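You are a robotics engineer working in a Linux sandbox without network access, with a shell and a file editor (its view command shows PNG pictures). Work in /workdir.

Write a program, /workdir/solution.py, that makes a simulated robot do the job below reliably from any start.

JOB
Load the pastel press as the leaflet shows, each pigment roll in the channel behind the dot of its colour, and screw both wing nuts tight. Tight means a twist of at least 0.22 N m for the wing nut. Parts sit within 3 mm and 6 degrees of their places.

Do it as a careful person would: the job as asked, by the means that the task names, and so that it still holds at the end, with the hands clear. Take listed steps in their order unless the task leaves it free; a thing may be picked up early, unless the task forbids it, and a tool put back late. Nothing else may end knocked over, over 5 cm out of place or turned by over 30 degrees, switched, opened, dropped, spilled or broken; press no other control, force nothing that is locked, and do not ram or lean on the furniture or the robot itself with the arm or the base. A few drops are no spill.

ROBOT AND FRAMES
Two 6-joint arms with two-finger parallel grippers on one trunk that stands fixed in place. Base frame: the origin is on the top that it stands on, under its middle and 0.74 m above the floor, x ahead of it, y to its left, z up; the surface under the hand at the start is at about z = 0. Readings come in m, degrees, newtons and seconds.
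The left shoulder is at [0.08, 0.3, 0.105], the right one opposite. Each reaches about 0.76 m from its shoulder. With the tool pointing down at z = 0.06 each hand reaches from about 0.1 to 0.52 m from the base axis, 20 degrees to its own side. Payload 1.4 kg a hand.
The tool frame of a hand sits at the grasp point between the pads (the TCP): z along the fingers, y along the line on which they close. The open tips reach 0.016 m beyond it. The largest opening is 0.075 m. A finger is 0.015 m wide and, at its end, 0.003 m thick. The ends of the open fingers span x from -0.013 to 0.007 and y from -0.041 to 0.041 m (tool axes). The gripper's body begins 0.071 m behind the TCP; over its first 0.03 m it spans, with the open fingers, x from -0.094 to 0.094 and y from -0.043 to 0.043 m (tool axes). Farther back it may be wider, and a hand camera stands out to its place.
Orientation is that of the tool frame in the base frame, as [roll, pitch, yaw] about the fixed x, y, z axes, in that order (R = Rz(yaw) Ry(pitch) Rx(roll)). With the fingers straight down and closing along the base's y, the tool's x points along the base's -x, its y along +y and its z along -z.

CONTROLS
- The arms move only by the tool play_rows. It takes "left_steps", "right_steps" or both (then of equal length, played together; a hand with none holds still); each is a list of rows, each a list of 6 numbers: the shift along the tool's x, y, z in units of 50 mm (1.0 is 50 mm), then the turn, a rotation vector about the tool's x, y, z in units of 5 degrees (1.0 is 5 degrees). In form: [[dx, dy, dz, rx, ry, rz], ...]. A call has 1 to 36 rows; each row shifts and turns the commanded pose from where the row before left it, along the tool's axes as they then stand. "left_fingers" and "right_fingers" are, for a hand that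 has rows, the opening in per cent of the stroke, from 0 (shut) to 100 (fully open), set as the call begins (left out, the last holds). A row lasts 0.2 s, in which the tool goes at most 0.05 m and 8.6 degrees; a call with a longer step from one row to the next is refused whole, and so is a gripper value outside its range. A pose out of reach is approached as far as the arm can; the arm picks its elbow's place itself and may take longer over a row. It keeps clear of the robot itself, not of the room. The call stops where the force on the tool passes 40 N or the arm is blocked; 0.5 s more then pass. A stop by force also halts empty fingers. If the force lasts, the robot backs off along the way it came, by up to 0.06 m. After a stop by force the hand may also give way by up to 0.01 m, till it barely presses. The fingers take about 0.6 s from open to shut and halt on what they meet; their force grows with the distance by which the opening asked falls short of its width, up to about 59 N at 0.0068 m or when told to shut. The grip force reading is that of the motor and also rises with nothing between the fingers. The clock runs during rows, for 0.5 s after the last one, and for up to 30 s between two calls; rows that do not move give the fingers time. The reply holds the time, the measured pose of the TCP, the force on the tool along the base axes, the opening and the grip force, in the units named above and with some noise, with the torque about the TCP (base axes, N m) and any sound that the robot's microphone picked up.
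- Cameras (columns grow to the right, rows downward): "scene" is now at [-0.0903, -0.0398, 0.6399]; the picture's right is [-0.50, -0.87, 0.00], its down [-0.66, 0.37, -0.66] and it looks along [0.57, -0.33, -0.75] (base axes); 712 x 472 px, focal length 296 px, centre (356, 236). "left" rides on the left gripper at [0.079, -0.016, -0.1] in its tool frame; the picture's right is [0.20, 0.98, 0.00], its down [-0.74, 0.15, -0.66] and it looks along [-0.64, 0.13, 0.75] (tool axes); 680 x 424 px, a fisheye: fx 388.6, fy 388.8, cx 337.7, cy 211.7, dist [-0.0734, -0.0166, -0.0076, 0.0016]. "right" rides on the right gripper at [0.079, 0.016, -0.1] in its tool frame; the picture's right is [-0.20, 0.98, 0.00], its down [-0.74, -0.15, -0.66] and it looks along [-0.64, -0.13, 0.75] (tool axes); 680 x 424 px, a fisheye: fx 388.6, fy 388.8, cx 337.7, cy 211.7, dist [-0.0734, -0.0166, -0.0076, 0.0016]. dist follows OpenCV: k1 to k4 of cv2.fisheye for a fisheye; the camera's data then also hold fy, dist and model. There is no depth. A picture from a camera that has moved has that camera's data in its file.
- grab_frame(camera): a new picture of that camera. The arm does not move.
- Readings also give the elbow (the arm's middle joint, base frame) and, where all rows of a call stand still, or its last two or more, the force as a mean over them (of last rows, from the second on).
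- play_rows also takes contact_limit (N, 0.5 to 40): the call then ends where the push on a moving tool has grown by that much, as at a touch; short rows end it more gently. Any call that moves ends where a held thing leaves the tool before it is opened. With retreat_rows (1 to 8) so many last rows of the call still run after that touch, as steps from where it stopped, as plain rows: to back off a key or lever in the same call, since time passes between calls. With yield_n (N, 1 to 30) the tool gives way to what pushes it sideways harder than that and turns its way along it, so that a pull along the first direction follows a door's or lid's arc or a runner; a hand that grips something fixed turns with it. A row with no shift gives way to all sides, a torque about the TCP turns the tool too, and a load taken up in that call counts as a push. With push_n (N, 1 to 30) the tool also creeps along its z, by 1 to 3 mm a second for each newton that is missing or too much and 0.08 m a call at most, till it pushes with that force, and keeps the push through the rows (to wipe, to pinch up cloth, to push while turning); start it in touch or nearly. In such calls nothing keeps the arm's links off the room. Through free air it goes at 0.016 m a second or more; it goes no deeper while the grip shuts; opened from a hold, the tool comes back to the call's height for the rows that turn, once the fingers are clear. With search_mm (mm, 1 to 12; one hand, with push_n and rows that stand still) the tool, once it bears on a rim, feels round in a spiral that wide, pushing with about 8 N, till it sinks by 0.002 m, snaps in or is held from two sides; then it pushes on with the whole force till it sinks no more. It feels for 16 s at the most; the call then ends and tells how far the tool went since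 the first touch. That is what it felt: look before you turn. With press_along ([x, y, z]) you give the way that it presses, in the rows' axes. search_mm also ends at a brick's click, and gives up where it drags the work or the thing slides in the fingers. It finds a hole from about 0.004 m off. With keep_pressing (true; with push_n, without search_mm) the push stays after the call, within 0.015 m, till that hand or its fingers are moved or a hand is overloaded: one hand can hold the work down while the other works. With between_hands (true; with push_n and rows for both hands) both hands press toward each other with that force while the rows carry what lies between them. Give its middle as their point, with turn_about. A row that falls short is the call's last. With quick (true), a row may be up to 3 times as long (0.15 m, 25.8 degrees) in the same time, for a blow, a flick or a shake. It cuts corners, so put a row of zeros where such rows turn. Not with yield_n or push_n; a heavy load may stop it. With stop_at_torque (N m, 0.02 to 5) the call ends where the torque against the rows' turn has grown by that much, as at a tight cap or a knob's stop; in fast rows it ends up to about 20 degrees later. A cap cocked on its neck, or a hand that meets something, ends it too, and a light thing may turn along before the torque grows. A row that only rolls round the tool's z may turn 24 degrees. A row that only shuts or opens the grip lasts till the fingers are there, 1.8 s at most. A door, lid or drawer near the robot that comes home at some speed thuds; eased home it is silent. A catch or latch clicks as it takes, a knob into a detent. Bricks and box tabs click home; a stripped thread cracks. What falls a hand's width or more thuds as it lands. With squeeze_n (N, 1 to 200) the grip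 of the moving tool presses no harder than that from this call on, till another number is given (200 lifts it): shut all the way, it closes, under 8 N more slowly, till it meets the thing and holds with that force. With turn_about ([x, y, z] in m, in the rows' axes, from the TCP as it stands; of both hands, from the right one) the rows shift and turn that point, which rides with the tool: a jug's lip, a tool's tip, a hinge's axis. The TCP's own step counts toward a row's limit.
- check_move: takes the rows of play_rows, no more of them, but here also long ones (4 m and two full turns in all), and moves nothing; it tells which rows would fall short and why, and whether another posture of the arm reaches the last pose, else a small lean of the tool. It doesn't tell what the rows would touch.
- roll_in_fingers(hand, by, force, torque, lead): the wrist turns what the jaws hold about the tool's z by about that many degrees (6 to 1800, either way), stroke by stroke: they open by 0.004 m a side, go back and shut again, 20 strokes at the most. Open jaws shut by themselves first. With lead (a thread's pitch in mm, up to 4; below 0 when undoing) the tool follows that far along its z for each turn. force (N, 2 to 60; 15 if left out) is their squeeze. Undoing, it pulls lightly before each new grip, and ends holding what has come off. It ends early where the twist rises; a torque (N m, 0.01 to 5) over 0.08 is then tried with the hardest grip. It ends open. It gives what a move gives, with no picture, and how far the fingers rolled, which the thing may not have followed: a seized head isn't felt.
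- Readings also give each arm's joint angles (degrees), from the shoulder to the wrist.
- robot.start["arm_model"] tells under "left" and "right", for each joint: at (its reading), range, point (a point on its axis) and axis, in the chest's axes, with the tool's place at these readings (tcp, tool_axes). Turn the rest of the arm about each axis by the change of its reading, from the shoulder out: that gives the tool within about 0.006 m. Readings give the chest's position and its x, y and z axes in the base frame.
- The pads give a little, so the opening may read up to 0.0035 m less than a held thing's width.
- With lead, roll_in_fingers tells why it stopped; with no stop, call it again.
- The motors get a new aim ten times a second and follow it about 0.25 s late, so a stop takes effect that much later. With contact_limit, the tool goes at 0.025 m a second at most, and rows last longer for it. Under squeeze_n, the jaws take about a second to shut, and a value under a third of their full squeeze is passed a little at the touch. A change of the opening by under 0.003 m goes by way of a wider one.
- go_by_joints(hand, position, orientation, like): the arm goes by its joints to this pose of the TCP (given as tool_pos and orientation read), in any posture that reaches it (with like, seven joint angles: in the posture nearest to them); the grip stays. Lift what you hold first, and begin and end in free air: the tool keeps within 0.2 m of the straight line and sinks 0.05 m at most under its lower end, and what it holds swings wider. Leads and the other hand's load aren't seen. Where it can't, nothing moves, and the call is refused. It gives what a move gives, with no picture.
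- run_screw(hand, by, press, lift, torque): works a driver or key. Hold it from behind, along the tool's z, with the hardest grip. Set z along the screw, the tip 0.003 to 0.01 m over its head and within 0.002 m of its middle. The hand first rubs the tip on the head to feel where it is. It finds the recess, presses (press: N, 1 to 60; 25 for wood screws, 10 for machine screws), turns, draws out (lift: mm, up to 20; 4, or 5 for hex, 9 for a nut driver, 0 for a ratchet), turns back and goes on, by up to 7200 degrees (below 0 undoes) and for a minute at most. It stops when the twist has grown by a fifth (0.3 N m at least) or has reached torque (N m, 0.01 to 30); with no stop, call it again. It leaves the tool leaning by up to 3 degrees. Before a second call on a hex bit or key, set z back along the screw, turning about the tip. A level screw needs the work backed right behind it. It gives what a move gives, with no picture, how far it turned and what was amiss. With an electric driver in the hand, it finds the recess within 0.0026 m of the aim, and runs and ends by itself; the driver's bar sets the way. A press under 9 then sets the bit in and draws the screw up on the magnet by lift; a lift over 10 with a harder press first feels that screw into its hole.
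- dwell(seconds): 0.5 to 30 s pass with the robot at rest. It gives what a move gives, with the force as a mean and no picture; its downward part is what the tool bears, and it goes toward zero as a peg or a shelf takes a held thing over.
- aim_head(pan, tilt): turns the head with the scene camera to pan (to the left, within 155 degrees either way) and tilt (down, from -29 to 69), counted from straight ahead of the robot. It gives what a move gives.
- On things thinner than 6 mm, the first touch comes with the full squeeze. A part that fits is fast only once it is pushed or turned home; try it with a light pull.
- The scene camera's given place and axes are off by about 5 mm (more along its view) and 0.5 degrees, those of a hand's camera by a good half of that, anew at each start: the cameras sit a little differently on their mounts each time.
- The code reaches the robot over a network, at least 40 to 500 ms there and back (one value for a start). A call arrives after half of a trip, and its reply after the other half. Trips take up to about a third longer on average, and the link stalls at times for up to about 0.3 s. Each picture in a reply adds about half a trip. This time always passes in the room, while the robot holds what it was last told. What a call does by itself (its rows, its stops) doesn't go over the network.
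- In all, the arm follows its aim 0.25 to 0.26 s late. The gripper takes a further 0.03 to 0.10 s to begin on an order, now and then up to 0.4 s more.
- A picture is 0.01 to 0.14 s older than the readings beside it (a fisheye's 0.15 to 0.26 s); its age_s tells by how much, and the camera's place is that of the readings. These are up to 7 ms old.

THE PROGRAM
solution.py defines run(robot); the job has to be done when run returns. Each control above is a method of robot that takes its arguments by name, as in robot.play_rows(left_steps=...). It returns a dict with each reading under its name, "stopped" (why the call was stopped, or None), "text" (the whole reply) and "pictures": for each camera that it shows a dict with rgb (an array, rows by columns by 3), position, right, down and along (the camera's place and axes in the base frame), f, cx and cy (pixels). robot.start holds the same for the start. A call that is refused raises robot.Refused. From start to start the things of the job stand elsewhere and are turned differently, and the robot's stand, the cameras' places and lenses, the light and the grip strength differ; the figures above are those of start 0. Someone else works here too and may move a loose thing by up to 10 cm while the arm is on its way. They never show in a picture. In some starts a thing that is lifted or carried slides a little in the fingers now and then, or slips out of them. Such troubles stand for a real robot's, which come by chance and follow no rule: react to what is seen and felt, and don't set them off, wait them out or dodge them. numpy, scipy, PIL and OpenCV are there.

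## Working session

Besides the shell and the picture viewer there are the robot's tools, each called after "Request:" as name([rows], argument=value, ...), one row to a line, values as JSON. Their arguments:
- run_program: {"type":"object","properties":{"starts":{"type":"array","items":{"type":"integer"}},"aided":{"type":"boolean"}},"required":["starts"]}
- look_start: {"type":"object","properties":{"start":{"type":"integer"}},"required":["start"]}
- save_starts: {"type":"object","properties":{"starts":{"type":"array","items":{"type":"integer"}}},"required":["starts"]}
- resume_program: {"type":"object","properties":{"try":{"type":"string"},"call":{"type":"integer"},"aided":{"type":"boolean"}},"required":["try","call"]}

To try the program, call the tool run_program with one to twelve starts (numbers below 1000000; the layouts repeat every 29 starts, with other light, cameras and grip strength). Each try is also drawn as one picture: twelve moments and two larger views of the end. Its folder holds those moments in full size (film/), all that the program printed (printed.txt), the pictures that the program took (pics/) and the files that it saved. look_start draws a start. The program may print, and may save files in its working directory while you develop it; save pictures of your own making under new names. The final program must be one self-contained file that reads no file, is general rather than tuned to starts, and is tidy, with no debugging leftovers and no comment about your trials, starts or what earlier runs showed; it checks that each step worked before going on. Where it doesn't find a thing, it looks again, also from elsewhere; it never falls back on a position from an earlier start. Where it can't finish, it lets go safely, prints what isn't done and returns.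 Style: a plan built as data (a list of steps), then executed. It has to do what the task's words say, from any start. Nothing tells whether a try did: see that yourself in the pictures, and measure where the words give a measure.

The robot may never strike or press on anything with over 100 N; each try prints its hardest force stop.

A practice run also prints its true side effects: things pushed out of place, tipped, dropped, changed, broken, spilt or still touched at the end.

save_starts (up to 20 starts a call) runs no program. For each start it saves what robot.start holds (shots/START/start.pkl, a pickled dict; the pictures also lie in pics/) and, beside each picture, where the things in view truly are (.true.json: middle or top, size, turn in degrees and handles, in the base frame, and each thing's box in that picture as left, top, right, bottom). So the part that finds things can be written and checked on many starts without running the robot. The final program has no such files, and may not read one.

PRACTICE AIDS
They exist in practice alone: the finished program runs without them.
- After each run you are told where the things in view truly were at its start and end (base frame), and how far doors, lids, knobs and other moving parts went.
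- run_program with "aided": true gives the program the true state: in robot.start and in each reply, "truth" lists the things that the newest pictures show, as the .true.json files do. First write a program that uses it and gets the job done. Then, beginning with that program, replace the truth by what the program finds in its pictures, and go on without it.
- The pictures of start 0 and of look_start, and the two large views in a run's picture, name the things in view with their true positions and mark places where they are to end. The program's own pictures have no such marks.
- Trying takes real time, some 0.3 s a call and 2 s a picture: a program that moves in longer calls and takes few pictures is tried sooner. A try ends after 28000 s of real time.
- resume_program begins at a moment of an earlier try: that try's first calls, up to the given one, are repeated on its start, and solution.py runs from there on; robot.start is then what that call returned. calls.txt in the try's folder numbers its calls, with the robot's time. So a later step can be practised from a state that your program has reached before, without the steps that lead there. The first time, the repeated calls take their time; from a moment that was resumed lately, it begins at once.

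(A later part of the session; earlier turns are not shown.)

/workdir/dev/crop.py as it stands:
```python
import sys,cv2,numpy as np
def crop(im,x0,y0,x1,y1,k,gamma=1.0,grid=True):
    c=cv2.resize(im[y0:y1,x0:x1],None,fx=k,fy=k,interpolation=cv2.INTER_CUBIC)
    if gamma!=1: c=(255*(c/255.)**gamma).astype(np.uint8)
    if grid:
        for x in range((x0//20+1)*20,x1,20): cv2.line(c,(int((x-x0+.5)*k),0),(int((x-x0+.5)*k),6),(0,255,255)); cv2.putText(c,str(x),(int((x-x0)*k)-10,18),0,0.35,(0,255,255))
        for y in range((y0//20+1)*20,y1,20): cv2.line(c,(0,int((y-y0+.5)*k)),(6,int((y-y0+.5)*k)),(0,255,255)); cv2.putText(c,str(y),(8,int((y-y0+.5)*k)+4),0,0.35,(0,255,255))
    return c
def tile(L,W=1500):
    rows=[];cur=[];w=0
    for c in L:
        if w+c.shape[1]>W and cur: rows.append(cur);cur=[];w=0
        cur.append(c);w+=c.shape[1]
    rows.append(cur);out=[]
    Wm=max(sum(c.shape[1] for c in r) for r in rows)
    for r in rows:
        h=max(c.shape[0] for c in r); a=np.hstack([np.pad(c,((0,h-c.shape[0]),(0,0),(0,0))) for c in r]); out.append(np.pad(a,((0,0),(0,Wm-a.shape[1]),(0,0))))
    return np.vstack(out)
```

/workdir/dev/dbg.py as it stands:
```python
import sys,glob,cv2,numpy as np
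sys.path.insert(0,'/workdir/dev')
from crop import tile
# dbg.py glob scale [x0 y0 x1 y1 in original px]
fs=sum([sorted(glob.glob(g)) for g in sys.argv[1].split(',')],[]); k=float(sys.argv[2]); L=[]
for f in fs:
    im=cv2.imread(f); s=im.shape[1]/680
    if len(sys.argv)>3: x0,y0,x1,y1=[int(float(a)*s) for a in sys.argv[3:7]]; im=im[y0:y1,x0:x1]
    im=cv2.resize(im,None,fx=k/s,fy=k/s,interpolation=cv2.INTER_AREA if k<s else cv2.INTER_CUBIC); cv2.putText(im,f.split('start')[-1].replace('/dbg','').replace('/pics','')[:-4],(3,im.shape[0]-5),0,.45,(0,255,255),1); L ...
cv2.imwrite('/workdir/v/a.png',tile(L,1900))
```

```bash
cd /workdir; cat src/60_job.py src/65_parts.py
```

```text
# ----------------------------------------------------------------------------------- the bench

STUDS = (("stud", -1), ("stud", 1))
LEAFLET = ("sheet", "stand")             # what gives way when the leaflet's near end is pushed
WHOLE_LEAFLET = (*LEAFLET, "far end")
SHEET_BOX = np.array([(-210, 0, -6), (210, SHEET_HEIGHT, 0)])
LEAFLET_PLAY = 36 * MM                   # the leaflet is pushed no more once its middle has moved this far


def leaning(hand, point, heading, least=0, opening=OPEN, margin=12 * MM):
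    """The most upright pose of the tool at a point that the arm can take, if there is any."""
    for lean in np.arange(least, 70, 3) * DEG:
        target = pose(pointing(heading, lean), point)
        if hand.gap(target, opening) > margin:
            return target


def beyond_board(point):
    """How far a point in the press's axes lies outside the board's edge; below zero inside it."""
    return float(np.max(np.abs(point[:2]) - BOARD_HALF))


class Job:
    """The robot, its working hand, and what is known of the things on the table."""

    def __init__(self, robot):
        self.robot, self.room, self.hand = robot, Room(), None
        self.board_seen = self.leaflet = self.first_leaflet = None
        self.holding = self.held = self.jaws = self.taken_at = None
        self.lower = Mould("lower mould", lower_outline, "white", LOWER_HEIGHT, BED_TOP, 0.12, True)
        self.upper = Mould("upper mould", upper_outline, "steel", UPPER_HEIGHT, BED_TOP + LOWER_HEIGHT, 0.22, False)
        self.rolls = [Roll(colour) for colour in ("red", "yellow", "blue")]
        self.nuts = [Nut("first wing nut"), Nut("second wing nut")]
        self.parts = [self.lower, self.upper, *self.rolls, *self.nuts]
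        self.channels, self.attempt = {}, 0

    def press(self):
        return self.hand.calibration.press()

    def sheet(self):
        return self.press() @ self.leaflet @ pose(about_x(SHEET_SLANT))

    def near_end(self):
        """Which end of the leaflet is the nearer to the arm's foot: 1 or -1 along its x."""
        return np.sign(apply(inverse(self.sheet()), (*self.hand.arm.foot, 0))[0])

    def leaflet_play(self):
        """How much farther the leaflet may be pushed."""
        middle = (0, 0.0965, 0)
        return max(0.0, LEAFLET_PLAY - np.linalg.norm(apply(self.leaflet, middle) - apply(self.first_leaflet, middle)))

    def place(self, part):
        return self.hand.tool() @ self.held if part is self.holding else self.press() @ part.spot

    def note(self, part, place):
        part.spot = None if place is None else inverse(self.press()) @ place
        self.furnish()

    def hold(self, part, held):
        """Take note that the fingers hold a part, which has this pose in the tool's axes."""
        if part is not self.holding:
            self.hand.bear(-9.81 * part.mass * UP, apply(held, part.middle))
        self.holding, self.held, self.hand.held = part, held, moved_balls(held, part.balls())
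        self.furnish()

    def still_holds(self):
        return self.holding is not None and abs(self.hand.opening() - self.jaws.width) < 3.5 * MM

    def release(self):
        part, place = self.holding, self.holding and self.place(self.holding)
        self.holding, self.hand.held = None, np.zeros((0, 4))
        self.hand.bear(np.zeros(3))
        if part:
            self.note(part, place)

    def furnish(self):
        """Enter the board, the press, the tray, the leaflet and the parts in the room."""
        press = self.press()
        boxes = {"board": ((-380, -150, 0), (380, 150, 10)), "cleats": ((-111, -67.5, 0), (111, 55.5, 18)),
                 "bed": ((-95, -52, 0), (95, 40, BED_TOP / MM)), "tray": ((TRAY[0], TRAY[2], 0), (TRAY[1], TRAY[3], 18))}
        for name, corners in boxes.items():
            self.room.put(name, press, *corners)
        for end in (-1, 1):
            self.room.put(("stud", end), press @ shift(end * STUD_X), (-4, -4, 0), (4, 4, STUD_TOP / MM))
        if self.leaflet is not None:
            self.room.put("sheet", self.sheet(), *SHEET_BOX)
            self.room.put("far end", self.sheet() @ shift(-self.near_end() * 0.135), (-75, 0, -60), (75, SHEET_HEIGHT, 0))
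            self.room.put("stand", press @ self.leaflet, (-210, 0, 0), (210, 193, 4))
        for part in self.parts:
            self.room.remove(part.name)
            if part.spot is not None and part is not self.holding:
                self.room.put(part.name, self.place(part), part.low, part.high)

    def head_view(self, pan, tilt):
        reply = self.robot.aim_head(pan=float(pan / DEG), tilt=float(tilt / DEG))
        view = View(self.robot.grab_frame(camera="scene")["pictures"]["scene"])
        for side in ("left", "right"):
            arm = Arm(self.robot.start, side)
            hide_balls(view, arm_balls(arm, arm.solve(read_tool(reply, side))[0], hand_balls(side, 75)))
        return view

    def screen(self, view, target=None):
        """Tell a view which parts may hide the target, which is a part or else the press."""
        targets = [target] if target else self.fitted_moulds()
        view.blocks = [(self.place(part), (part.low - 1.2) * MM, (part.high + 1.2) * MM)
                       for part in self.parts if part.spot is not None and part not in targets]
        view.blocks.append((self.sheet(), SHEET_BOX[0] * MM, SHEET_BOX[1] * MM))

    def fitted_moulds(self):
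        return [mould for mould in (self.lower, self.upper) if mould.fitted]

    def loaded_outline(self, eye):
        """The press with the moulds that are in it."""
        outline = press_outline(eye)
        for mould in self.fitted_moulds():
            seat = mould.seat * UP
            outline.behind(eye, mould.low + seat / MM - 1.2, mould.high + seat / MM + 1.2)
            outline.parts.append(mould.shape(eye - seat / MM).rows() + np.pad(seat, (0, 6)))
        return outline

    def fix(self, view):
        """Improve the calibration with what the view shows of the press; tells whether it showed."""
        calibration = self.hand.calibration
        doubt = calibration.press_doubt()
        draws, tries = (9000, 8) if np.trace(doubt[:3, :3]) > (10 * MM) ** 2 else (300, 2)
        self.screen(view)
        fit = search_edges(view, self.loaded_outline, self.press(), 2 * doubt, draws, tries)
        DEV(self, None, "  fix", fit=fit, by=untwist(inverse(self.press()) @ fit.place))
        if fit.share < 0.55 or fit.count < 40:
            return False
        calibration.see_press(inverse(view.pose) @ fit.place, fit.noise())
        view.pose = calibration.camera()
        self.furnish()
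        return True

    def look(self):
        view = self.hand.look()
        self.fix(view)
        return view

    def track(self, part, view, doubt, strayed=None):
        """Find a part in a view near where it is expected, or as far off as it may have strayed; tells whether it showed."""
        self.screen(view, part)
        fit = search_edges(view, part.shape, self.place(part), doubt, 600, 3)
        if strayed is not None:
            fit = best_fit([fit, search_edges(view, part.shape, self.place(part), strayed, 9000, 8)])
        DEV(self, view, "track " + part.name, [(part.shape, fit.place)], fit=fit, by=untwist(inverse(self.place(part)) @ fit.place), part=part)
        shows = part.shows_in(fit)
        if shows:
            self.note(part, fit.place)
        return shows

    def discover(self, part, view, masks):
        """Search all of a view for a part, on the board or beside it."""
        self.screen(view, part)
        others = [self.place(other)[:3, 3] for other in self.parts if other.spot is not None and other is not part]
        fits = [fit for fit in part.search(view, masks, self.room)
                if beyond_board(apply(inverse(self.press()), fit.place[:3, 3])) < 0.12
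                and all(np.linalg.norm(fit.place[:3, 3] - other) > 13 * MM for other in others)]
        if fits:
            fit = max(fits, key=lambda fit: (fit.share - 0.45) * np.sqrt(fit.count))
            DEV(self, view, "found " + part.name, [(part.shape, fit.place)], fit=fit, part=part)
            self.note(part, part.settled(fit.place, view.pose[:3, 3], self.room))


def find_press(job):
    for pan in (-15, 10, -45, 40):
        fit = find_board(job.head_view(pan * DEG, 50 * DEG))
        if fit.share > 0.55 and fit.count > 120:
            job.board_seen = fit.place
            side = "left" if fit.place[1, 3] > 0 else "right"
            job.hand = Hand(job.robot, side, job.room, flat_pose(*fit.place[:2, 3], yaw_of(fit.place)))
            return job.furnish()
    raise Trouble("the work board does not show")


def perch(job, swing):
    """Draw the hand in, lift it above everything and swing the arm towards the robot's middle."""
    hand, options = job.hand, []
    start, goal = hand.joints(), np.array([-swing if hand.side == "left" else swing, -28, 80, 80, 90, 0]) * DEG
    postures = [np.array([-26, 95, 80, 90, 0]) * DEG, goal[1:]] if hand.tool()[2, 3] < 0.25 else [goal[1:]]
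    for dodge in np.arange(-15, 16, 5) * DEG:
        corners = [start, *(np.append(start[0] + dodge, posture) for posture in postures), goal]
        path = [start] + [q for a, b in zip(corners, corners[1:]) for q in hand.joint_line(a, b)]
        options.append((min(hand.spare(path, 20 * MM), 0) - abs(dodge) / (5 * DEG) * MM, dodge, path))
    DEV(job, None, "perch", options=[o[0] / MM for o in options])
    hand.run(max(options)[2])


def see_leaflet(job, pan):
    """Search the head camera's picture for the leaflet; tells whether it showed beyond doubt."""
    view = job.head_view(pan, 52 * DEG)
    fit = find_leaflet(view)
    DEV(job, view, "leaflet", [(leaflet_outline, fit.place)], fit=fit)
    if fit.share < 0.85 or fit.count < 55:
        return False
    job.leaflet = job.first_leaflet = inverse(job.board_seen) @ fit.place
    job.furnish()
    return True


def locate_leaflet(job):
    see_leaflet(job, -35 * DEG)
    for swing, pan in ((35, -35), (0, -15), (35, -60), (0, 30)):
        perch(job, swing)
        if see_leaflet(job, pan * DEG):
            return
    if job.leaflet is None:
        raise Trouble("the leaflet does not show")


def make_way(job, targets):
    """Where the arm would brush the leaflet at these poses, slide the leaflet's near end back a little."""
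    hand = job.hand
    links = np.vstack([hand.body(hand.arm.solve(target)[0]) for target in targets])

    def gap():
        return job.room.gap_to(LEAFLET, links)
    if gap() > 4 * MM or not job.leaflet_play():
        return False
    sheet = job.press() @ job.leaflet
    back, options = yaw_of(sheet) + np.pi / 2, []
    for x, lean, roll in grid((190, 170, 140, 110), (15, 30), (-90, 90)):
        R = pointing(back, lean * DEG, roll * DEG)
        touch = pose(R, apply(sheet, on_leaflet(job.near_end() * x, 65)[0] * MM) - R @ (0, 0, 0.016))
        line = [shift(*about_z(back) @ (depth * MM, 0, 0)) @ touch for depth in (-35, *range(15, 106, 10))]
        room = min(hand.gap(line[0], 0), *(hand.gap(target, 0, WHOLE_LEAFLET) for target in line[:5]))
        options.append((min(room, 15 * MM) + x * 1e-5, len(options), line))
    room, _, line = max(options)
    DEV(job, None, "push", options=[round(o[0] / MM) for o in options])
    if room < 5 * MM:
        return False
    hand.go(line[0], 0, 25 * MM)
    for target in line[1:]:
        if gap() > 10 * MM or not job.leaflet_play() or hand.gap(target, 0, WHOLE_LEAFLET) < 3 * MM:
            break
        hand.move(target, 5 * MM, free=False)
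        view = job.head_view(np.arctan2(sheet[1, 3], sheet[0, 3]), 52 * DEG)
        fit = search_edges(view, leaflet_outline, job.board_seen @ job.leaflet, spread([6, 9, 1], [0.3, 0.3, 2]))
        job.leaflet = inverse(job.board_seen) @ fit.place
        job.furnish()
        DEV(job, view, "pushed", [(leaflet_outline, fit.place)], fit=fit, gap=gap(), play=job.leaflet_play(), miss=hand.miss(target))
        if np.linalg.norm(hand.miss(target)[:3]) > 25 * MM:
            break
    hand.move(line[0], free=False)
    return True


def calibrate(job):
    """Look at the press from several sides, and at the hand's own fingers."""
    hand, views, fixed = job.hand, [], 0
    calibration = hand.calibration
    stations = [(0, 5, 0.05, 0.14), (-45, 15, 0.04, 0.13), (40, 15, 0.04, 0.13), (-20, 30, 0.02, 0.125), (0, 0, 0.09, 0.12),
                (20, 25, 0.05, 0.15), (-30, 5, 0.07, 0.13), (0, 20, 0.07, 0.16), (15, 5, 0.07, 0.13)]
    for turn, lean, back, height in stations:
        centre = job.press()[:3, 3]
        heading = hand.bearing(centre) + turn * DEG
        target = leaning(hand, centre + about_z(heading) @ (-back, 0, height), heading, lean)
        if target is None or fixed >= 5:
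            continue
        hand.go(target, OPEN, 25 * MM if fixed else 45 * MM)
        views.append(hand.look())
        fixed += job.fix(views[-1])
        DEV(job, views[-1], "cal", [(press_outline, job.press())], fixed=fixed)
        if len(views) == 3:
            blend = View(job.robot.start["pictures"][hand.side])
            blend.channels, blend.pose = np.mean([view.channels for view in views], 0), calibration.mount
            fit = search_edges(blend, fingers_outline(OPEN), np.eye(4), spread([3] * 3, [0.25] * 3))
            if fit.share > 0.5:
                calibration.see_fingers(inverse(calibration.mount) @ fit.place, fit.noise())
    if fixed < 4:
        raise Trouble("the hand's camera does not make out the press")




# ------------------------------------------------------------------- finding and picking parts

def viewpoint(hand, point, distance, turn):
    """A tool pose from which the camera sees a point clear of the fingertips, from as near as it can."""
    eye = hand.calibration.seat()[:3, 3]
    options = grid(np.arange(12) * 0.03, (0, -20, 20, -40, 40, -65, 65, -90, 90), (10, 0, -10, 20, 30, 40))
    for further, swing, lean in sorted(options, key=lambda row: row[0] * 400 + abs(row[1]) + abs(row[2] - 10) / 2):
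        for higher in (10, 22):
            R = pointing(hand.bearing(point) + turn + swing * DEG, lean * DEG)
            target = pose(R, point - R @ (eye - (distance + further) * about_y(higher * DEG) @ unit(eye)))
            if hand.gap(target, OPEN) > 18 * MM:
                return target


def look_at(job, point, distance, turn=0.0):
    target = viewpoint(job.hand, point, distance, turn)
    if target is not None:
        job.hand.go(target, OPEN)
        return job.look()


def survey(job, turn=0.0, near=None):
    """Look over the bench, stretch by stretch, till no part is missing; the stretches `near` a spot first."""
    stretches = [(-230, -20), (260, -15), (290, -70), (-130, -130), (-280, 70), (-330, -100), (120, 20), (-60, 100),
                 (100, -140), (350, 70), (-400, 0), (-200, -190), (0, 0), (400, -80), (230, 140)]
    if near is not None:
        stretches.sort(key=lambda stretch: np.linalg.norm(stretch - near[:2, 3] / MM))
    for x, y in stretches:
        missing = [part for part in job.parts if part.spot is None]
        if not missing:
            return
        view = look_at(job, apply(job.press(), (x * MM, y * MM, 0.02)), 0.27, turn)
        if view is not None:
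            masks = colour_masks(view, job.press())
            DEV(job, view, "survey")
            for part in missing:
                job.discover(part, view, masks)


def look_over(job):
    """Find the parts; the nut that is farther from the arm is for the farther stud."""
    survey(job)
    found = [nut for nut in job.nuts if nut.spot is not None]
    places = sorted(map(job.place, found), key=lambda place: -np.linalg.norm(place[:2, 3] - job.hand.arm.foot))
    for nut, place in zip(found, places):
        job.note(nut, place)


def locate(job, part):
    """Look for a part from close by where it was last seen; if it is not there, look everywhere."""
    last_seen = part.spot
    for turn in np.roll([0, 25, -25, 12], -job.attempt) * DEG:
        if part.spot is None:
            survey(job, turn, last_seen)
        if part.spot is None:
            continue
        view = look_at(job, apply(job.place(part), part.middle), 0.21, turn)
        if view is not None and job.track(part, view, part.doubt(job.place(part)), part.STRAYED):
            return job.note(part, part.settled(job.place(part), view.pose[:3, 3], job.room))
        job.note(part, None)
        part.upset = True
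        if view is not None:
            job.discover(part, view, colour_masks(view, job.press()))
    raise Trouble(f"the {part.name} does not show")


def close_in(job, part, target, heights, opening):
    """Come down over a part by stages, measuring it anew at each; `target` gives the pose for its place."""
    hand, doubt = job.hand, part.doubt(job.place(part))
    for stage, height in enumerate(heights):
        hand.go(hand.above(target(job.place(part)), height), opening, 15 * MM)
        before, view = job.place(part), job.look()
        if not job.track(part, view, doubt / (1 + 5 * stage)) or np.linalg.norm((job.place(part) - before)[:3, 3]) > 20 * MM:
            raise Trouble(f"the {part.name} is not where it was seen")
        job.note(part, part.settled(job.place(part), view.pose[:3, 3], job.room))


def clearest_grasp(job, part, grasps, ignore=()):
    """Of some tool poses in a part's axes, taken from either side, the one with most room: (merit, pose)."""
    hand, options, ignore = job.hand, [], (part.name, *ignore)
    for rank, grasp in enumerate(grasps):
        for turned in (grasp, flat_pose(0, 0, np.pi) @ grasp):
            target = job.place(part) @ turned
            room = min(hand.grasp_gap(stage, part.JAWS.opening, ignore) for stage in (raised(target, 2 * MM), hand.above(target, 40 * MM)))
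            q = hand.arm.solve(target)[0]
            strain = abs(q[5]) + np.clip(5 - hand.arm.room(q) / DEG, 0, 5) / 2
            options.append((min(room, 12 * MM) - (0.3 * rank + strain) * MM, len(options), turned))
    return max(options)[::2]


def pick(job, part, target, heights, jaws):
    """Grip a part at the pose that `target` gives for its place, and lift it."""
    hand = job.hand
    close_in(job, part, target, heights, jaws.opening)
    grasp = target(job.place(part))
    hand.move(raised(grasp, 3 * MM), 5 * MM)
    hand.arrive(grasp, 0.8 * MM)
    DEV(job, None, "at " + part.name, miss=hand.miss(grasp))
    for _ in range(2):
        hand.grip(0, 6, jaws.squeeze)
        DEV(job, None, "gripped", opening=hand.opening() / MM)
        if abs(hand.opening() - jaws.width) < 3.5 * MM:
            break
    else:
        raise Trouble(f"the fingers did not close on the {part.name}")
    held, job.taken_at, job.jaws = inverse(hand.tool()) @ job.place(part), inverse(job.press()) @ hand.tool(), jaws
    job.hold(part, shift(y=-apply(held, part.middle)[1]) @ held)
    on_studs = job.room.gap_to(STUDS, moved_balls(hand.tool(), hand.held)) < 0
    hand.move(hand.above(hand.tool(), 65 * MM if on_studs else 30 * MM), 8 * MM)


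def check_hold(job, view):
    """Measure how the held part sits in the fingers."""
    part = job.holding
    if not job.still_holds():
        raise Trouble(f"the {part.name} has left the fingers")
    job.screen(view, part)
    fit = search_edges(view, part.shape, job.place(part), part.HELD / 10, 60, 3)
    for widen in (8, 2):
        slid = search_edges(view, part.shape, fit.place, part.HELD * widen, 900, 4)
        if slid.support() < 1.05 * fit.support() + 3:
            break
        fit = slid
    DEV(job, view, "held " + part.name, [(part.shape, fit.place)], fit=fit, by=untwist(inverse(job.place(part)) @ fit.place), part=part)
    if not part.shows_in(fit, True):
        raise Trouble(f"the {part.name} does not sit in the fingers as it should")
    job.hold(part, inverse(job.hand.tool()) @ fit.place)


def let_go(job, opening, lift=35 * MM):
    """Take the load off the arm, open the fingers and rise."""
    hand = job.hand
    job.release()
    rise = hand.straight(hand.tool(), hand.above(hand.tool(), lift), 8 * MM)
    hand.run([hand.joints()] * 4 + rise, opening=opening, squeeze_n=200)
```

```bash
cd /workdir; cat dev/lab.py | head -120; grep -h "found lower mould\|found upper mould" runs/052_start298/log.txt | cut -c1-250
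```

```text
"""dev harness: call counting, logging, checkpoints"""
import dv
from dv import *
import time,re
RUN=os.path.basename(os.getcwd()); START=int(re.search(r'start(\d+)',RUN).group(1)) if 'start' in RUN else -1
LOG=open('log.txt','a',buffering=1) if START>=0 else sys.stdout
def log(*a): print(*a,file=LOG)
class Spy:
    def __init__(s,robot,n=0): s.r=robot; s.n=n; s.start=robot.start; s.Refused=robot.Refused; s.truth={}; s.note(robot.start)
    def note(s,r):
        for t in r.get('truth') or []: s.truth.setdefault(t['name'],[])
        names={t['name'] for t in r.get('truth') or []}
        for n in names: s.truth[n]=[t for t in r['truth'] if t['name']==n]
    def __getattr__(s,k):
        if k.startswith('__') or k=='r': raise AttributeError(k)
        f=getattr(s.r,k)
        def g(**kw):
            s.n+=1; r=f(**kw); s.note(r)
            if r.get('stopped'): log('   STOP',s.n,r['stopped'])
            for key in r:
                if 'out of reach' in key: log('   SHORT',s.n,r[key])
            for l in r.get('text','').split('\n'):
                if k!='grab_frame' and l and not re.match(r'(time_s|left|right|chest|head|stops so|stopped in)',l): log('   text',s.n,l)
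            return r
        return g
    def __getstate__(s): return {}
def save(name,robot,*things):
    os.makedirs('/workdir/ck',exist_ok=True); pickle.dump((robot.n,robot.truth,things),open(f'/workdir/ck/{START}_{name}.pkl','wb')); log('CHECKPOINT',name,robot.n)
def restore(name,robot):
    n,truth,things=pickle.load(open(f'/workdir/ck/{START}_{name}.pkl','rb')); spy=Spy(robot,n); spy.truth={**truth,**spy.truth}
    for t in things:
        if hasattr(t,'robot'): t.robot=spy
        if getattr(t,'hand',None): t.hand.robot=spy
    return (spy,*things)
def shot(robot,view,items,tag=''):
    os.makedirs('dbg',exist_ok=True); cv2.imwrite(f'dbg/{robot.n:04d}{tag}.jpg',draw(view,items,k=2,full=True,gamma=.8),[1,80])
def keep(robot,view,**kw):
    os.makedirs('views',exist_ok=True); d={k:v for k,v in view.__dict__.items() if k not in('channels','edge_distances')}; pickle.dump((d,kw),open(f'views/{robot.n:04d}.pkl','wb'))
def load_view(f):
    d,kw=pickle.load(open(f,'rb')); v=View(dict(rgb=d['rgb'],right=[1,0,0],down=[0,1,0],along=[0,0,1],position=[0,0,0],f=1,cx=0,cy=0)); v.__dict__.update(d); return v,kw
def true_place(t,dz): return flat_pose(*t['centre'][:2],t['yaw']*DEG,t['centre'][2]-dz)
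NAMES={'lower mould':'lower mould','upper mould':'steel-backed upper mould','red roll':'red pigment roll','blue roll':'blue pigment roll','yellow roll':'yellow pigment roll','first wing nut':'wing nut','second wing nut':'wing nut'}
def _dev(job,view,tag,items=(),**kw):
    if tag=='TROUBLE':
        import traceback; kw['why']=kw['why'][:130]+' @ '+'>'.join(f.name for f in traceback.extract_tb(sys.exc_info()[2])[1:])
    r=job.robot; f=kw.pop('fit',None); part=kw.pop('part',None)
    for k in ('by','miss','now','spot'):
        if k in kw: kw[k]=np.r_[kw[k][:3]/MM,kw[k][3:]/DEG]
    if part is not None and 'press work board' in r.truth and NAMES[part.name] in r.truth:
        b=r.truth['press work board'][0]; C=job.press()@inverse(flat_pose(*b['centre'][:2],b['yaw']*DEG)); c=apply(f.place,part.middle)
        kw['true']=min([(apply(C,t['centre'])-c)/MM for t in r.truth[NAMES[part.name]]],key=np.linalg.norm)
    log(r.n,tag,*([f'share {f.share:.2f} n {f.count}'] if f else []),*[f'{k}='+(np.array2string(np.asarray(v,float),precision=1 if k in('by','miss','now','spot','true','F','off') else 3,separator=' ').replace('\n','') if not isinstance(v,str) else v) for k,v in kw.items()])
    if view is not None:
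        shot(r,view,items,tag.replace(' ','_')); keep(r,view,tag=tag,truth=r.truth,press=job.press() if job.hand else None,leaflet=job.leaflet,items=[p for _,p in items])
dv.DEV=_dev
def status(hand,T,tag=''):
    log(tag,hand.robot.n,'miss',hand.miss(T,(0,0,0),np.r_[[1/MM]*3,[1/DEG]*3]),'F',hand.force(),hand.torque(),'load',round(hand.load,3),'open',hand.opening())
def truth_place(job,name,k=0,t=None):
    """true place (underside origin) in the calibrated frame"""
    T=job.robot.truth; b=T['press work board'][0]; B=flat_pose(*b['centre'][:2],b['yaw']*DEG)
    t=t or (T[name][k] if name in T else [t for t in truth_of(START%29) if t['name']==name][k])
    return job.press()@inverse(B)@true_place(t,t['size'][2]/2)
def block(v,place,h): v.blocks.append((place,np.array([-.0845,-.0305,-.0015]),np.array([.0845,.0305,h+.0015])))
def find(job,shape,T,D,tag='',draws=1500,v=None):
    v=v or job.hand.look(); f=search_edges(v,shape,T,D,draws); _dev(job,v,tag,[(shape,f.place)],fit=f,moved=six(inverse(T)@f.place).round(1)); return f.place

def guarded(f):
    def run(robot):
        try: f(robot)
        except Exception as e:
            import traceback; log(traceback.format_exc()); print('FAILED',type(e).__name__,e)
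    return run
def steps(robot,first=0,last=99,ck=None,extra={}):
    if first or ck: robot,job=restore(ck or f's{first}',robot)
    else: job=Job(Spy(robot))
    t0=time.process_time()
    for i,step in enumerate(plan(job)):
        if not first<=i<=last: continue
        if i in extra: carry_out(job,'extra',extra[i])
        if i>=5: save(f's{i}',job.robot,job)
        log('STEP',i,step[0],'cpu',round(time.process_time()-t0))
        if not carry_out(job,*step): print('NOT DONE',i,step[0]); return
    if last<99: save(f's{last+1}',job.robot,job)
    print('done, cpu',round(time.process_time()-t0)); return job


def drop_nut(job,k=0,lean=-35,height=.03):
    """test only: let a nut fall over"""
    nut,hand=job.nuts[k],job.hand; locate(job,nut)
    if tilt_of(job.place(nut))<.5:
        spot=free_spot(job,nut); _,g=clearest_grasp(job,nut,[tips_down(35*DEG,2*MM)])
        pick(job,nut,lambda p:levelled(p)@g,(45*MM,22*MM),nut.JAWS)
        hand.go(pose(pointing(hand.bearing(spot)+1.3,lean*DEG),(*spot,.03+height))); job.release(); hand.grip(.05,4); let_go(job,.05); job.note(nut,flat_pose(*spot,0,.01))
def nut_test(job):
    for h in (.02,.05,.08):
        drop_nut(job,0,-35,h); nut=job.nuts[0]
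        for _ in range(4):
            locate(job,nut); log('NUT tilt',round(tilt_of(job.place(nut))/DEG),[t['centre'] for t in job.robot.truth['wing nut']])
            if tilt_of(job.place(nut))<40*DEG: break
            stand_up(job,nut)
22 found lower mould share 0.84 n 139 true=[-0.4  0.6  0.5]
22 found upper mould share 0.70 n 153 true=[-1.3  1.  -0.7]
40 found lower mould share 0.56 n 87 true=[ 27.7 208.5  13.4]
79 found lower mould share 0.92 n 247 true=[ 0.6  0.5 -1.2]
97 found lower mould share 0.51 n 65 true=[ 81.6 229.7  14. ]
103 found lower mould share 0.89 n 244 true=[ 0.9  0.5 -1.5]
```

```bash
cd /workdir; grep -n "lower mould" runs/052_start298/log.txt | cut -c1-260 | head -90
```

```text
23:22 found lower mould share 0.84 n 139 true=[-0.4  0.6  0.5]
33:STEP 5 set the lower mould on the studs cpu 10
35:26 track lower mould share 0.76 n 308 by=[ 1.3  0.2  0.9  0.3  0.1 -0.5] true=[ 0.7 -0.2 -0.4]
37:28 track lower mould share 0.79 n 215 by=[ 0.3 -0.1 -0.6  0.2  0.1 -0. ] true=[0.6 0.1 0.2]
39:30 track lower mould share 0.78 n 238 by=[ 0.1  0.1  0.   0.1  0.1 -0. ] true=[0.4 0.1 0.1]
40:33 at lower mould miss=[0.2 0.3 0.5 0.2 0.1 0.4]
42:36 held lower mould share 0.66 n 267 by=[-0.3  0.1  0.4  0.2 -0.   0.1] true=[ 0.4  0.9 -1.2]
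44:37 TROUBLE why=set the lower mould on the studs: stopped in row 26 (right hand): the held thing left the tool @ fit_mould>set_on_studs>go>run>_play>_take
46:40 track lower mould share 0.49 n 302 by=[-1.1 -2.8  7.5  2.8  1.5  0.3] true=[2.9 2.4 2.5]
47:40 found lower mould share 0.56 n 87 true=[ 27.7 208.5  13.4]
49:42 track lower mould share 0.64 n 77 by=[-2.7  3.6 -0.1  7.4 -0.2 -0.1] true=[ 27.3 212.2  13.4]
58:64 track lower mould share 0.09 n 190 by=[-4.6 -5.4  3.9 -0.8 -5.7 -1.6] true=[ 34.3 211.9   8.5]
59:64 TROUBLE why=set the lower mould on the studs: the lower mould is not where it was seen @ fit_mould>pick>close_in
61:67 track lower mould share 0.60 n 160 by=[  0.6 -28.1  -0.7  -0.7  -1.4   8.8] true=[ 45.  233.3   8.5]
64:69 track lower mould share 0.50 n 72 by=[-1.  -6.7  0.3  0.2 -1.1  0. ] true=[ 49.5 238.2   6.8]
66:69 TROUBLE why=set the lower mould on the studs: there is no clear way for the arm @ fit_mould>within_grasp>pull_closer>close_in>go>route
68:72 track lower mould share 0.63 n 59 by=[18.7 -8.   0.1  0.   0.   0.7] true=[ 37.8 254.7   4.8]
71:74 track lower mould share 0.72 n 47 by=[-0.  -4.4 -0.5  0.1 -0.   0. ] true=[ 40.  258.5   4.4]
72:74 TROUBLE why=set the lower mould on the studs: the lower mould is not where it was seen @ fit_mould>within_grasp>pull_closer>close_in
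74:77 track lower mould share 0.00 n 60 by=[-0.  -1.3 -0.   0.  -0.   0.5] true=[ 38.4 255.8   4.5]
77:79 found lower mould share 0.92 n 247 true=[ 0.6  0.5 -1.2]
79:81 track lower mould share 0.89 n 279 by=[ 0.   0.1 -0.3  0.4 -0.1  0.1] true=[ 0.6  0.5 -0.9]
81:83 track lower mould share 0.87 n 234 by=[-0.3  0.6 -0.2  1.3 -0.3 -0.1] true=[ 0.5 -0.1 -0.9]
83:85 track lower mould share 0.84 n 254 by=[ 0.3 -0.1 -0.3 -0.3 -0.  -0.1] true=[ 0.3  0.1 -0.6]
84:88 at lower mould miss=[ 0.2  0.3 -0.5  0.1  0.4  0. ]
86:91 held lower mould share 0.85 n 256 by=[-0.2  0.1  0.3  0.1 -0.   0.2] true=[ 0.7  0.1 -0.3]
88:92 TROUBLE why=set the lower mould on the studs: stopped in row 8 (right hand): the held thing left the tool @ fit_mould>set_on_studs>go>run>_play>_take
90:95 track lower mould share 0.41 n 301 by=[-13.5 -16.4  10.8   5.6  -0.2   2.2] true=[2.6 2.4 0.3]
93:97 found lower mould share 0.51 n 65 true=[ 81.6 229.7  14. ]
95:99 track lower mould share 0.06 n 90 by=[-2.   1.2  0.   0.  -0.  -0.3] true=[ 80.7 231.9  14. ]
100:103 found lower mould share 0.89 n 244 true=[ 0.9  0.5 -1.5]
102:105 track lower mould share 0.81 n 252 by=[-0.8 -0.6 -1.6 -1.2  0.5 -0.2] true=[-0.2  0.3 -0.1]
104:107 track lower mould share 0.88 n 221 by=[-0.8  0.1  0.7  0.   0.2  0.2] true=[ 0.4 -0.1 -0.8]
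106:109 track lower mould share 0.84 n 264 by=[ 0.2 -0.1 -0.3 -0.3  0.1 -0.1] true=[ 0.2 -0.  -0.5]
107:114 at lower mould miss=[-0.6  0.3 -0.5  0.   0.4  0.1]
109:117 held lower mould share 0.85 n 266 by=[ 1.   0.1  0.5  0.4 -0.1 -0.2] true=[0.3 1.  0.3]
111:119 held lower mould share 0.79 n 264 by=[ 0.1 -0.1 -0.1 -0.  -0.  -0. ] true=[0.8 0.5 0.4]
113:121 held lower mould share 0.81 n 268 by=[-0.  0.  0. -0.  0.  0.] true=[ 0.3  0.7 -0. ]
115:125 held lower mould share 0.81 n 268 by=[ 0.  0. -0.  0. -0.  0.] true=[ 0.9  0.1 -0.1]
120:129 track lower mould share 0.85 n 208 by=[ 0.5 -0.6  0.5  0.1 -0.1 -0. ] true=[ 0.9  0.2 -0.5]
```

```bash
cd /workdir; cat > dev/stats.py <<'E'
import re,glob,sys,numpy as np
for kind in ('found','track'):
  for part in ('lower mould','upper mould','roll','wing nut'):
    rows=[]
    for f in glob.glob('/workdir/runs/0[345]*_start*/log.txt'):
        if int(f.split('/')[-2][:3])<int(sys.argv[1]): continue
        for l in open(f):
            m=re.match(r'(\d+) %s [a-z ]*%s share ([\d.]+) n (\d+).*true=\[(.*)\]'%(kind,part),l)
            if m: rows.append((float(m[2]),int(m[3]),np.linalg.norm(np.array(m[4].split(),float)),f.split('/')[-2],m[1]))
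    good=[r for r in rows if r[2]<12]; bad=[r for r in rows if r[2]>=12]
    print(kind,part,len(good),len(bad))
    print('  good lowest support',[(r[0],r[1],round(r[2]),r[3],r[4]) for r in sorted(good,key=lambda r:r[0]*r[1])[:10]])
    print('  good lowest share',[(r[0],r[1],round(r[2]),r[3],r[4]) for r in sorted(good,key=lambda r:r[0])[:8]])
    print('  bad',[(r[0],r[1],round(r[2]),r[3],r[4]) for r in sorted(bad,key=lambda r:-r[0]*r[1]) if r[0]>.45][:14])
E
python dev/stats.py 40; cat src/20_view.py | sed -n 100,280p
```

```text
found lower mould 42 2
  good lowest support [(0.87, 73, 5, '052_start313', '22'), (0.85, 92, 2, '048_start264', '22'), (0.82, 100, 1, '048_start268', '22'), (0.82, 105, 3, '048_start263', '22'), (0.79, 113, 1, '048_start276', '22'), (0.82, 111, 1, '046_start247', '22'), (0.78, 120, 1, '052_start308', '22'), (0.71, 132, 2, '046_start257', '22'), (0.81, 117, 2, '052_start305', '22'), (0.81, 118, 6, '052_start310', '22')]
  good lowest share [(0.71, 132, 2, '046_start257', '22'), (0.76, 184, 1, '048_start261', '31'), (0.78, 282, 1, '046_start245', '22'), (0.78, 120, 1, '052_start308', '22'), (0.79, 113, 1, '048_start276', '22'), (0.79, 121, 6, '052_start296', '25'), (0.81, 117, 2, '052_start305', '22'), (0.81, 184, 1, '045_start203', '26')]
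  bad [(0.56, 87, 211, '052_start298', '40'), (0.51, 65, 244, '052_start298', '97')]
found upper mould 35 9
  good lowest support [(0.78, 69, 6, '052_start307', '22'), (0.82, 84, 2, '046_start254', '22'), (0.74, 97, 1, '052_start316', '28'), (0.74, 101, 7, '048_start264', '22'), (0.75, 103, 3, '046_start241', '22'), (0.76, 113, 2, '046_start245', '22'), (0.79, 114, 6, '048_start265', '22'), (0.83, 110, 6, '048_start263', '22'), (0.79, 117, 1, '046_start247', '22'), (0.76, 140, 11, '052_start313', '22')]
  good lowest share [(0.68, 168, 9, '048_start271', '22'), (0.7, 153, 2, '052_start298', '22'), (0.71, 179, 6, '048_start267', '31'), (0.72, 169, 5, '052_start296', '25'), (0.74, 97, 1, '052_start316', '28'), (0.74, 101, 7, '048_start264', '22'), (0.75, 146, 5, '046_start243', '171'), (0.75, 186, 9, '046_start256', '22')]
  bad [(0.83, 172, 23, '046_start247', '213'), (0.82, 158, 14, '046_start251', '22'), (0.74, 169, 18, '048_start272', '22'), (0.75, 164, 18, '046_start243', '22'), (0.78, 128, 17, '048_start268', '22'), (0.82, 112, 12, '052_start317', '22'), (0.89, 88, 14, '048_start275', '22'), (0.74, 93, 13, '052_start311', '27'), (0.55, 72, 23, '048_start273', '24')]
found roll 114 6
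  good lowest support [(0.9, 43, 11, '046_start257', '25'), (0.62, 73, 7, '046_start241', '24'), (0.64, 72, 5, '052_start290', '24'), (0.64, 74, 3, '048_start272', '24'), (0.67, 73, 5, '046_start257', '25'), (0.68, 73, 3, '046_start256', '24'), (0.69, 72, 3, '048_start261', '27'), (0.68, 74, 4, '046_start243', '24'), (0.7, 73, 11, '048_start273', '24'), (0.7, 73, 6, '045_start228', '25')]
  good lowest share [(0.62, 73, 7, '046_start241', '24'), (0.64, 74, 3, '048_start272', '24'), (0.64, 72, 5, '052_start290', '24'), (0.67, 73, 5, '046_start257', '25'), (0.68, 74, 4, '046_start243', '24'), (0.68, 73, 3, '046_start256', '24'), (0.69, 72, 3, '048_start261', '27'), (0.7, 73, 11, '048_start273', '24')]
  bad [(0.92, 74, 15, '046_start260', '40'), (0.89, 74, 15, '045_start231', '41'), (0.89, 73, 12, '045_start219', '41'), (0.83, 74, 16, '052_start296', '28'), (0.82, 73, 26, '048_start275', '24'), (0.83, 72, 22, '052_start310', '24')]
found wing nut 94 2
  good lowest support [(0.81, 39, 11, '046_start238', '328'), (0.68, 51, 10, '046_start238', '321'), (0.76, 61, 1, '046_start238', '341'), (0.97, 53, 4, '046_start238', '31'), (0.96, 54, 8, '048_start267', '34'), (0.79, 66, 3, '046_start241', '24'), (0.96, 55, 3, '046_start247', '24'), (0.8, 66, 3, '048_start261', '29'), (0.83, 65, 4, '046_start260', '26'), (0.89, 62, 2, '046_start257', '25')]
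  good lowest share [(0.68, 51, 10, '046_start238', '321'), (0.76, 61, 1, '046_start238', '341'), (0.79, 66, 3, '046_start241', '24'), (0.8, 66, 3, '048_start261', '29'), (0.81, 39, 11, '046_start238', '328'), (0.83, 65, 4, '046_start260', '26'), (0.87, 64, 5, '045_start228', '95'), (0.89, 63, 2, '048_start265', '333')]
  bad [(0.74, 62, 273, '045_start228', '164'), (0.74, 49, 15, '046_start238', '334')]
track lower mould 345 10
  good lowest support [(0.33, 170, 7, '046_start238', '55'), (0.71, 126, 4, '048_start264', '26'), (0.86, 112, 2, '046_start247', '26'), (0.83, 120, 2, '052_start305', '26'), (0.85, 121, 1, '048_start276', '26'), (0.56, 205, 2, '046_start257', '30'), (0.87, 132, 1, '048_start275', '26'), (0.85, 141, 1, '052_start295', '26'), (0.55, 218, 1, '046_start257', '34'), (0.41, 301, 4, '052_start298', '95')]
  good lowest share [(0.33, 170, 7, '046_start238', '55'), (0.41, 301, 4, '052_start298', '95'), (0.49, 302, 5, '052_start298', '40'), (0.55, 218, 1, '046_start257', '34'), (0.56, 205, 2, '046_start257', '30'), (0.58, 235, 2, '046_start257', '32'), (0.63, 211, 1, '046_start245', '30'), (0.63, 255, 1, '046_start257', '47')]
  bad [(0.59, 230, 17, '046_start247', '71'), (0.6, 160, 238, '052_start298', '67'), (0.64, 77, 214, '052_start298', '42'), (0.63, 59, 258, '052_start298', '72'), (0.5, 72, 243, '052_start298', '69'), (0.72, 47, 262, '052_start298', '74')]
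track upper mould 383 16
  good lowest support [(0.81, 75, 1, '052_start307', '116'), (0.52, 137, 12, '046_start256', '229'), (0.87, 85, 2, '052_start316', '155'), (0.8, 94, 4, '046_start256', '133'), (0.7, 114, 3, '046_start241', '179'), (0.94, 88, 2, '048_start268', '163'), (0.76, 110, 8, '046_start241', '161'), (0.77, 109, 5, '046_start257', '145'), (0.85, 100, 1, '046_start256', '148'), (0.78, 110, 2, '046_start256', '135')]
  good lowest share [(0.52, 137, 12, '046_start256', '229'), (0.66, 230, 2, '046_start257', '160'), (0.67, 231, 1, '046_start245', '179'), (0.67, 244, 5, '048_start271', '156'), (0.68, 177, 11, '048_start272', '170'), (0.68, 210, 1, '046_start251', '157'), (0.68, 174, 3, '046_start251', '180'), (0.68, 178, 10, '046_start243', '204')]
  bad [(0.75, 217, 12, '046_start257', '143'), (0.77, 211, 17, '048_start271', '152'), (0.73, 197, 12, '046_start243', '337'), (0.76, 173, 15, '046_start243', '173'), (0.77, 169, 19, '048_start272', '135'), (0.76, 171, 18, '046_start243', '153'), (0.71, 174, 12, '048_start272', '187'), (0.63, 181, 12, '046_start243', '258'), (0.59, 190, 21, '046_start243', '236'), (0.6, 185, 21, '046_start243', '292'), (0.6, 183, 16, '046_start243', '276'), (0.51, 191, 25, '046_start243', '315'), (0.46, 177, 50, '046_start245', '156')]
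track roll 549 5
  good lowest support [(0.93, 29, 2, '046_start243', '151'), (0.95, 29, 2, '046_start241', '124'), (0.84, 33, 1, '048_start263', '147'), (0.96, 29, 3, '046_start257', '141'), (0.94, 30, 2, '046_start241', '124'), (0.95, 30, 2, '048_start272', '133'), (0.99, 29, 1, '046_start254', '115'), (0.96, 30, 2, '048_start272', '133'), (0.96, 30, 2, '046_start257', '141'), (0.96, 30, 2, '046_start256', '129')]
  good lowest share [(0.59, 71, 5, '048_start275', '154'), (0.62, 72, 3, '052_start310', '135'), (0.63, 72, 8, '048_start275', '152'), (0.65, 71, 5, '048_start265', '121'), (0.67, 72, 3, '048_start263', '83'), (0.7, 71, 3, '052_start310', '137'), (0.72, 72, 5, '048_start268', '106'), (0.72, 72, 2, '046_start260', '110')]
  bad [(0.63, 73, 25, '048_start275', '145'), (0.59, 73, 25, '048_start275', '140'), (0.58, 72, 25, '048_start275', '150'), (0.54, 71, 21, '048_start275', '142')]
track wing nut 319 10
  good lowest support [(0.0, 0, 2, '046_start238', '306'), (0.41, 15, 8, '046_start238', '350'), (0.31, 21, 6, '046_start238', '345'), (0.14, 67, 10, '045_start219', '103'), (0.15, 69, 12, '045_start231', '152'), (0.97, 11, 2, '045_start228', '185'), (0.92, 12, 3, '045_start228', '253'), (0.19, 67, 11, '051_start265', '332'), (0.94, 16, 4, '045_start228', '247'), (0.94, 17, 3, '045_start228', '241')]
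  good lowest share [(0.0, 0, 2, '046_start238', '306'), (0.14, 67, 10, '045_start219', '103'), (0.15, 69, 12, '045_start231', '152'), (0.19, 67, 11, '051_start265', '332'), (0.31, 21, 6, '046_start238', '345'), (0.41, 15, 8, '046_start238', '350'), (0.51, 50, 6, '046_start238', '330'), (0.57, 53, 1, '046_start238', '323')]
  bad []

    def __init__(self):
        self.parts = []

    def add(self, points, tangents, keep=True, inside=(0, 0, 0)):
        points = np.asarray(points, float)
        rows = np.hstack([points * MM, np.broadcast_to(unit(tangents), points.shape),
                          np.broadcast_to(unit(inside), points.shape)])
        self.parts.append(rows[np.broadcast_to(keep, len(points))])

    def line(self, a, b, step=4.0, **options):
        a, b = np.array(a, float), np.array(b, float)
        count = max(1, round(np.linalg.norm(b - a) / step))
        self.add(a + (np.arange(count) + 0.5)[:, None] / count * (b - a), b - a, **options)

    def arc(self, centre, radius, count=16, middle=0.0, span=2 * np.pi, **options):
        angle = middle + ((np.arange(count) + 0.5) / count - 0.5) * span
        c, s, zero = np.cos(angle), np.sin(angle), np.zeros(count)
        self.add(np.add(centre, radius * np.stack([c, s, zero], 1)), np.stack([-s, c, zero], 1), **options)

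    def column(self, eye, x, y, radius, bottom, top, step=3.0, **options):
        """The two sides of an upright cylinder; returns the direction from it to the eye."""
        facing = np.arctan2(eye[1] - y, eye[0] - x)
        distance = np.hypot(eye[0] - x, eye[1] - y)
        if distance > 3 * radius:
            for way in (1, -1):
                angle = facing + way * np.arccos(radius / distance)
                foot = (x + radius * np.cos(angle), y + radius * np.sin(angle))
                ends = [(*foot, bottom), (*foot, top)][::way]
                self.line(*ends, step, **options)
        return facing

    def rim(self, eye, x0, x1, y0, y1, z, step=4.0, which="all", sides=(0, 1, 2, 3), **options):
        """A level rectangle: all sides, those that face the eye ("near") or the others ("far")."""
        corners = [(x0, y0, z), (x1, y0, z), (x1, y1, z), (x0, y1, z)]
        near = [eye[1] < y0, eye[0] > x1, eye[1] > y1, eye[0] < x0]
        for i in sides:
            if which == "all" or near[i] == (which == "near"):
                self.line(corners[i], corners[(i + 1) % 4], step, **options)

    def silhouette(self, eye, bodies, step=2.0, **options):
        """The outer edge of some convex bodies together, each given by its corners."""
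        ahead = unit(-eye)
        right = unit(cross(ahead, np.eye(3)[np.abs(ahead).argmin()]))

        def flat(points):
            local = (points - eye) @ np.array([right, cross(ahead, right), ahead]).T
            return (1000 * local[:, :2] / local[:, 2:]).astype(np.float32)
        hulls = [body[cv2.convexHull(flat(body), clockwise=True, returnPoints=False).ravel()] for body in bodies]
        for hull in hulls:
            sides = np.roll(hull, -1, 0) - hull
            lengths = np.linalg.norm(np.cross(sides, ahead), axis=1) + 1e-9
            ends = np.cumsum(lengths)
            marks = np.arange(step / 2, ends[-1], step)
            side = np.searchsorted(ends, marks)
            points = hull[side] + sides[side] * (1 - (ends[side] - marks) / lengths[side])[:, None]
            keep = np.ones(len(points), bool)
            for other in (flat(other) for other in hulls if other is not hull):
                along, to = unit(np.roll(other, -1, 0) - other), flat(points)[:, None] - other
                keep &= (along[:, 0] * to[..., 1] - along[:, 1] * to[..., 0]).max(1) > 3
            self.add(points, sides[side], keep, **options)

    def behind(self, eye, low, high):
        """Drop the points so far that a box hides."""
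        rows = self.rows()
        self.parts = [rows[~box_hides(eye * MM, rows[:, :3], np.multiply(low, MM), np.multiply(high, MM))]]

    def thinned(self, eye, angle=0.016):
        """Keep one point for each small patch of the picture, so that what is seen end on does not count for more."""
        rows = self.rows()
        patches = np.floor(unit(rows[:, :3] - eye * MM) / angle) @ (1, 1e3, 1e6)
        self.parts = [rows[np.unique(patches, return_index=True)[1]]]
        return self

    def rows(self):
        return np.vstack(self.parts) if self.parts else np.zeros((0, 9))


def box_hides(eye, points, low, high):
    ray = points - eye
    ray = np.where(np.abs(ray) < 1e-9, 1e-9, ray)
    a, b = (low - eye) / ray, (high - eye) / ray
    enters, leaves = np.minimum(a, b).max(1), np.maximum(a, b).min(1)
    return (enters < leaves) & (leaves > 0) & (enters < 1 - 0.5 * MM / np.linalg.norm(ray, axis=1))


def seen_edges(view, shape, place):
    """The points of a shape at `place` that the view shows: points, pixels, normals, signs."""
    relative = inverse(view.pose) @ place
    rows = shape(inverse(relative)[:3, 3] / MM).rows()
    points = rows[:, :3]
    in_camera = apply(relative, points)
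    pixels = view.pixels(in_camera)
    keep = (in_camera[:, 2] > 0.02) & view.shows(pixels)
    for frame, low, high in view.blocks:
        into = inverse(frame)
        keep &= ~box_hides(apply(into, view.pose[:3, 3]), apply(into @ place, points), low, high)
    along = unit(view.pixels(apply(relative, points + 0.2 * MM * rows[:, 3:6])) - pixels)
    return points[keep], pixels[keep], along[keep, ::-1] * (1, -1), rows[keep, 6:]


@dataclass
class Fit:
    """A pose found in a picture, what the picture says about it, and how well the edges agree."""
    place: np.ndarray
    information: np.ndarray
    share: float = 0.0
    count: int = 0
    score: float = -np.inf

    def support(self):
        return self.share * self.count

    def noise(self):
        """The covariance of the pose, allowing for errors that neighbouring edge points share."""
        vague = np.linalg.inv(spread([100] * 3, [30] * 3))
        return 4 * np.linalg.inv(self.information + vague) + spread([0.1] * 3, [0.04] * 3)


def best_fit(fits):
    return max(fits, key=lambda fit: fit.score)


def fit_edges(view, shape, expected, doubt, start=None, reaches=(8, 5, 3, 2, 2)):
    """Move a shape from `start` onto the picture's edges, held near `expected` by the covariance."""
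    place = expected if start is None else start
    stiffness = np.linalg.inv(doubt)
    to_camera = inverse(view.pose)
    for reach in reaches:
        points, pixels, normals, signs = seen_edges(view, shape, place)
        if len(points) < 8:
            return Fit(expected, np.zeros((6, 6)))
        offsets, contrast = view.nearest_edges(pixels, normals, reach, signs)
        targets = pixels + offsets[:, None] * normals
        trust = np.clip((contrast - 0.015) / 0.08, 0, 1)
        for _ in range(3):
            relative = to_camera @ place
            in_camera = apply(relative, points)
            here = view.pixels(in_camera)
            moved = view.pixels(in_camera[:, None] + 1e-5 * relative[:3, :3].T)
            slope = np.einsum("nkc,nc->nk", moved - here[:, None], normals) / 1e-5
            jacobian = np.hstack([slope, np.cross(points, slope)])
            miss = ((here - targets) * normals).sum(1)
            weight = trust / (1 + (miss / (0.25 * reach)) ** 2) / (0.35 * reach) ** 2
            information = jacobian.T @ (jacobian * weight[:, None])
            away = untwist(inverse(expected) @ place)
            pull = jacobian.T @ (weight * miss) + stiffness @ away
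            place = place @ twist(-np.linalg.solve(information + stiffness, pull))
    agree = (contrast > 0.025) * np.exp(-(miss / 0.9) ** 2)
    return Fit(place, information, float(agree.mean()), len(points), float(agree.sum() - away @ stiffness @ away / 2))


def rough_scores(view, rows, expected, twists, tolerance):
    """How well outline points lie on edges, for many small moves away from a pose at once."""
    relative = inverse(view.pose) @ expected
    turns = relative[:3, :3] @ Rotation.from_rotvec(twists[:, 3:]).as_matrix()
    points = rows[:, :3] @ turns.transpose(0, 2, 1) + apply(relative, twists[:, :3])[:, None]
    pixels = view.pixels(points)
    along = view.pixels(points + MM * rows[:, 3:6] @ turns.transpose(0, 2, 1)) - pixels
    way = np.rint(np.arctan2(-along[..., 0], along[..., 1]) * 8 / np.pi).astype(int) % 8
    u, v = np.moveaxis(np.clip(np.rint(pixels), 0, (view.width - 1, view.height - 1)).astype(int), 2, 0)
    closeness = np.maximum(0, 1 - view.edge_distances[v, u, way] / tolerance)
    return np.where(view.shows(pixels), closeness, 0.25).mean(1)


def search_edges(view, shape, expected, doubt, draws=1500, tries=5):
    """Scatter poses as the covariance allows, close in on the best and fit the most promising."""
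    random, root = np.random.default_rng(0), np.linalg.cholesky(doubt)
    rows = shape(apply(inverse(expected), view.pose[:3, 3]) / MM).rows()
    rows = rows[random.permutation(len(rows))[:90]]
    twists = random.normal(size=(draws, 6)) @ root.T
    for tolerance, scatter in ((14, 0.25), (8, 0.1), (5, 0.04)):
        best = twists[np.argsort(-rough_scores(view, rows, expected, twists, tolerance))[:draws // 30]]
        twists = np.vstack([best, np.repeat(best, 15, 0) + scatter * random.normal(size=(15 * len(best), 6)) @ root.T])
    starts = [np.zeros(6)]
    for draw in twists[np.argsort(-rough_scores(view, rows, expected, twists, 4))]:
        if len(starts) < tries and all(np.linalg.norm(np.linalg.solve(root, draw - s)) > 0.8 for s in starts):
            starts.append(draw)
    return best_fit(fit_edges(view, shape, expected, doubt, expected @ twist(start)) for start in starts)
```

```bash
cd /workdir; python dev/dbg.py 'runs/052_start298/dbg/00[49][057]*' 0.6; ls runs/052_start298/dbg | grep -E '^00(40|42|95|97)'
```

```text
0040found_lower_mould.jpg
0040track_lower_mould.jpg
0042track_lower_mould.jpg
0095track_lower_mould.jpg
0097found_lower_mould.jpg
0097survey.jpg
```

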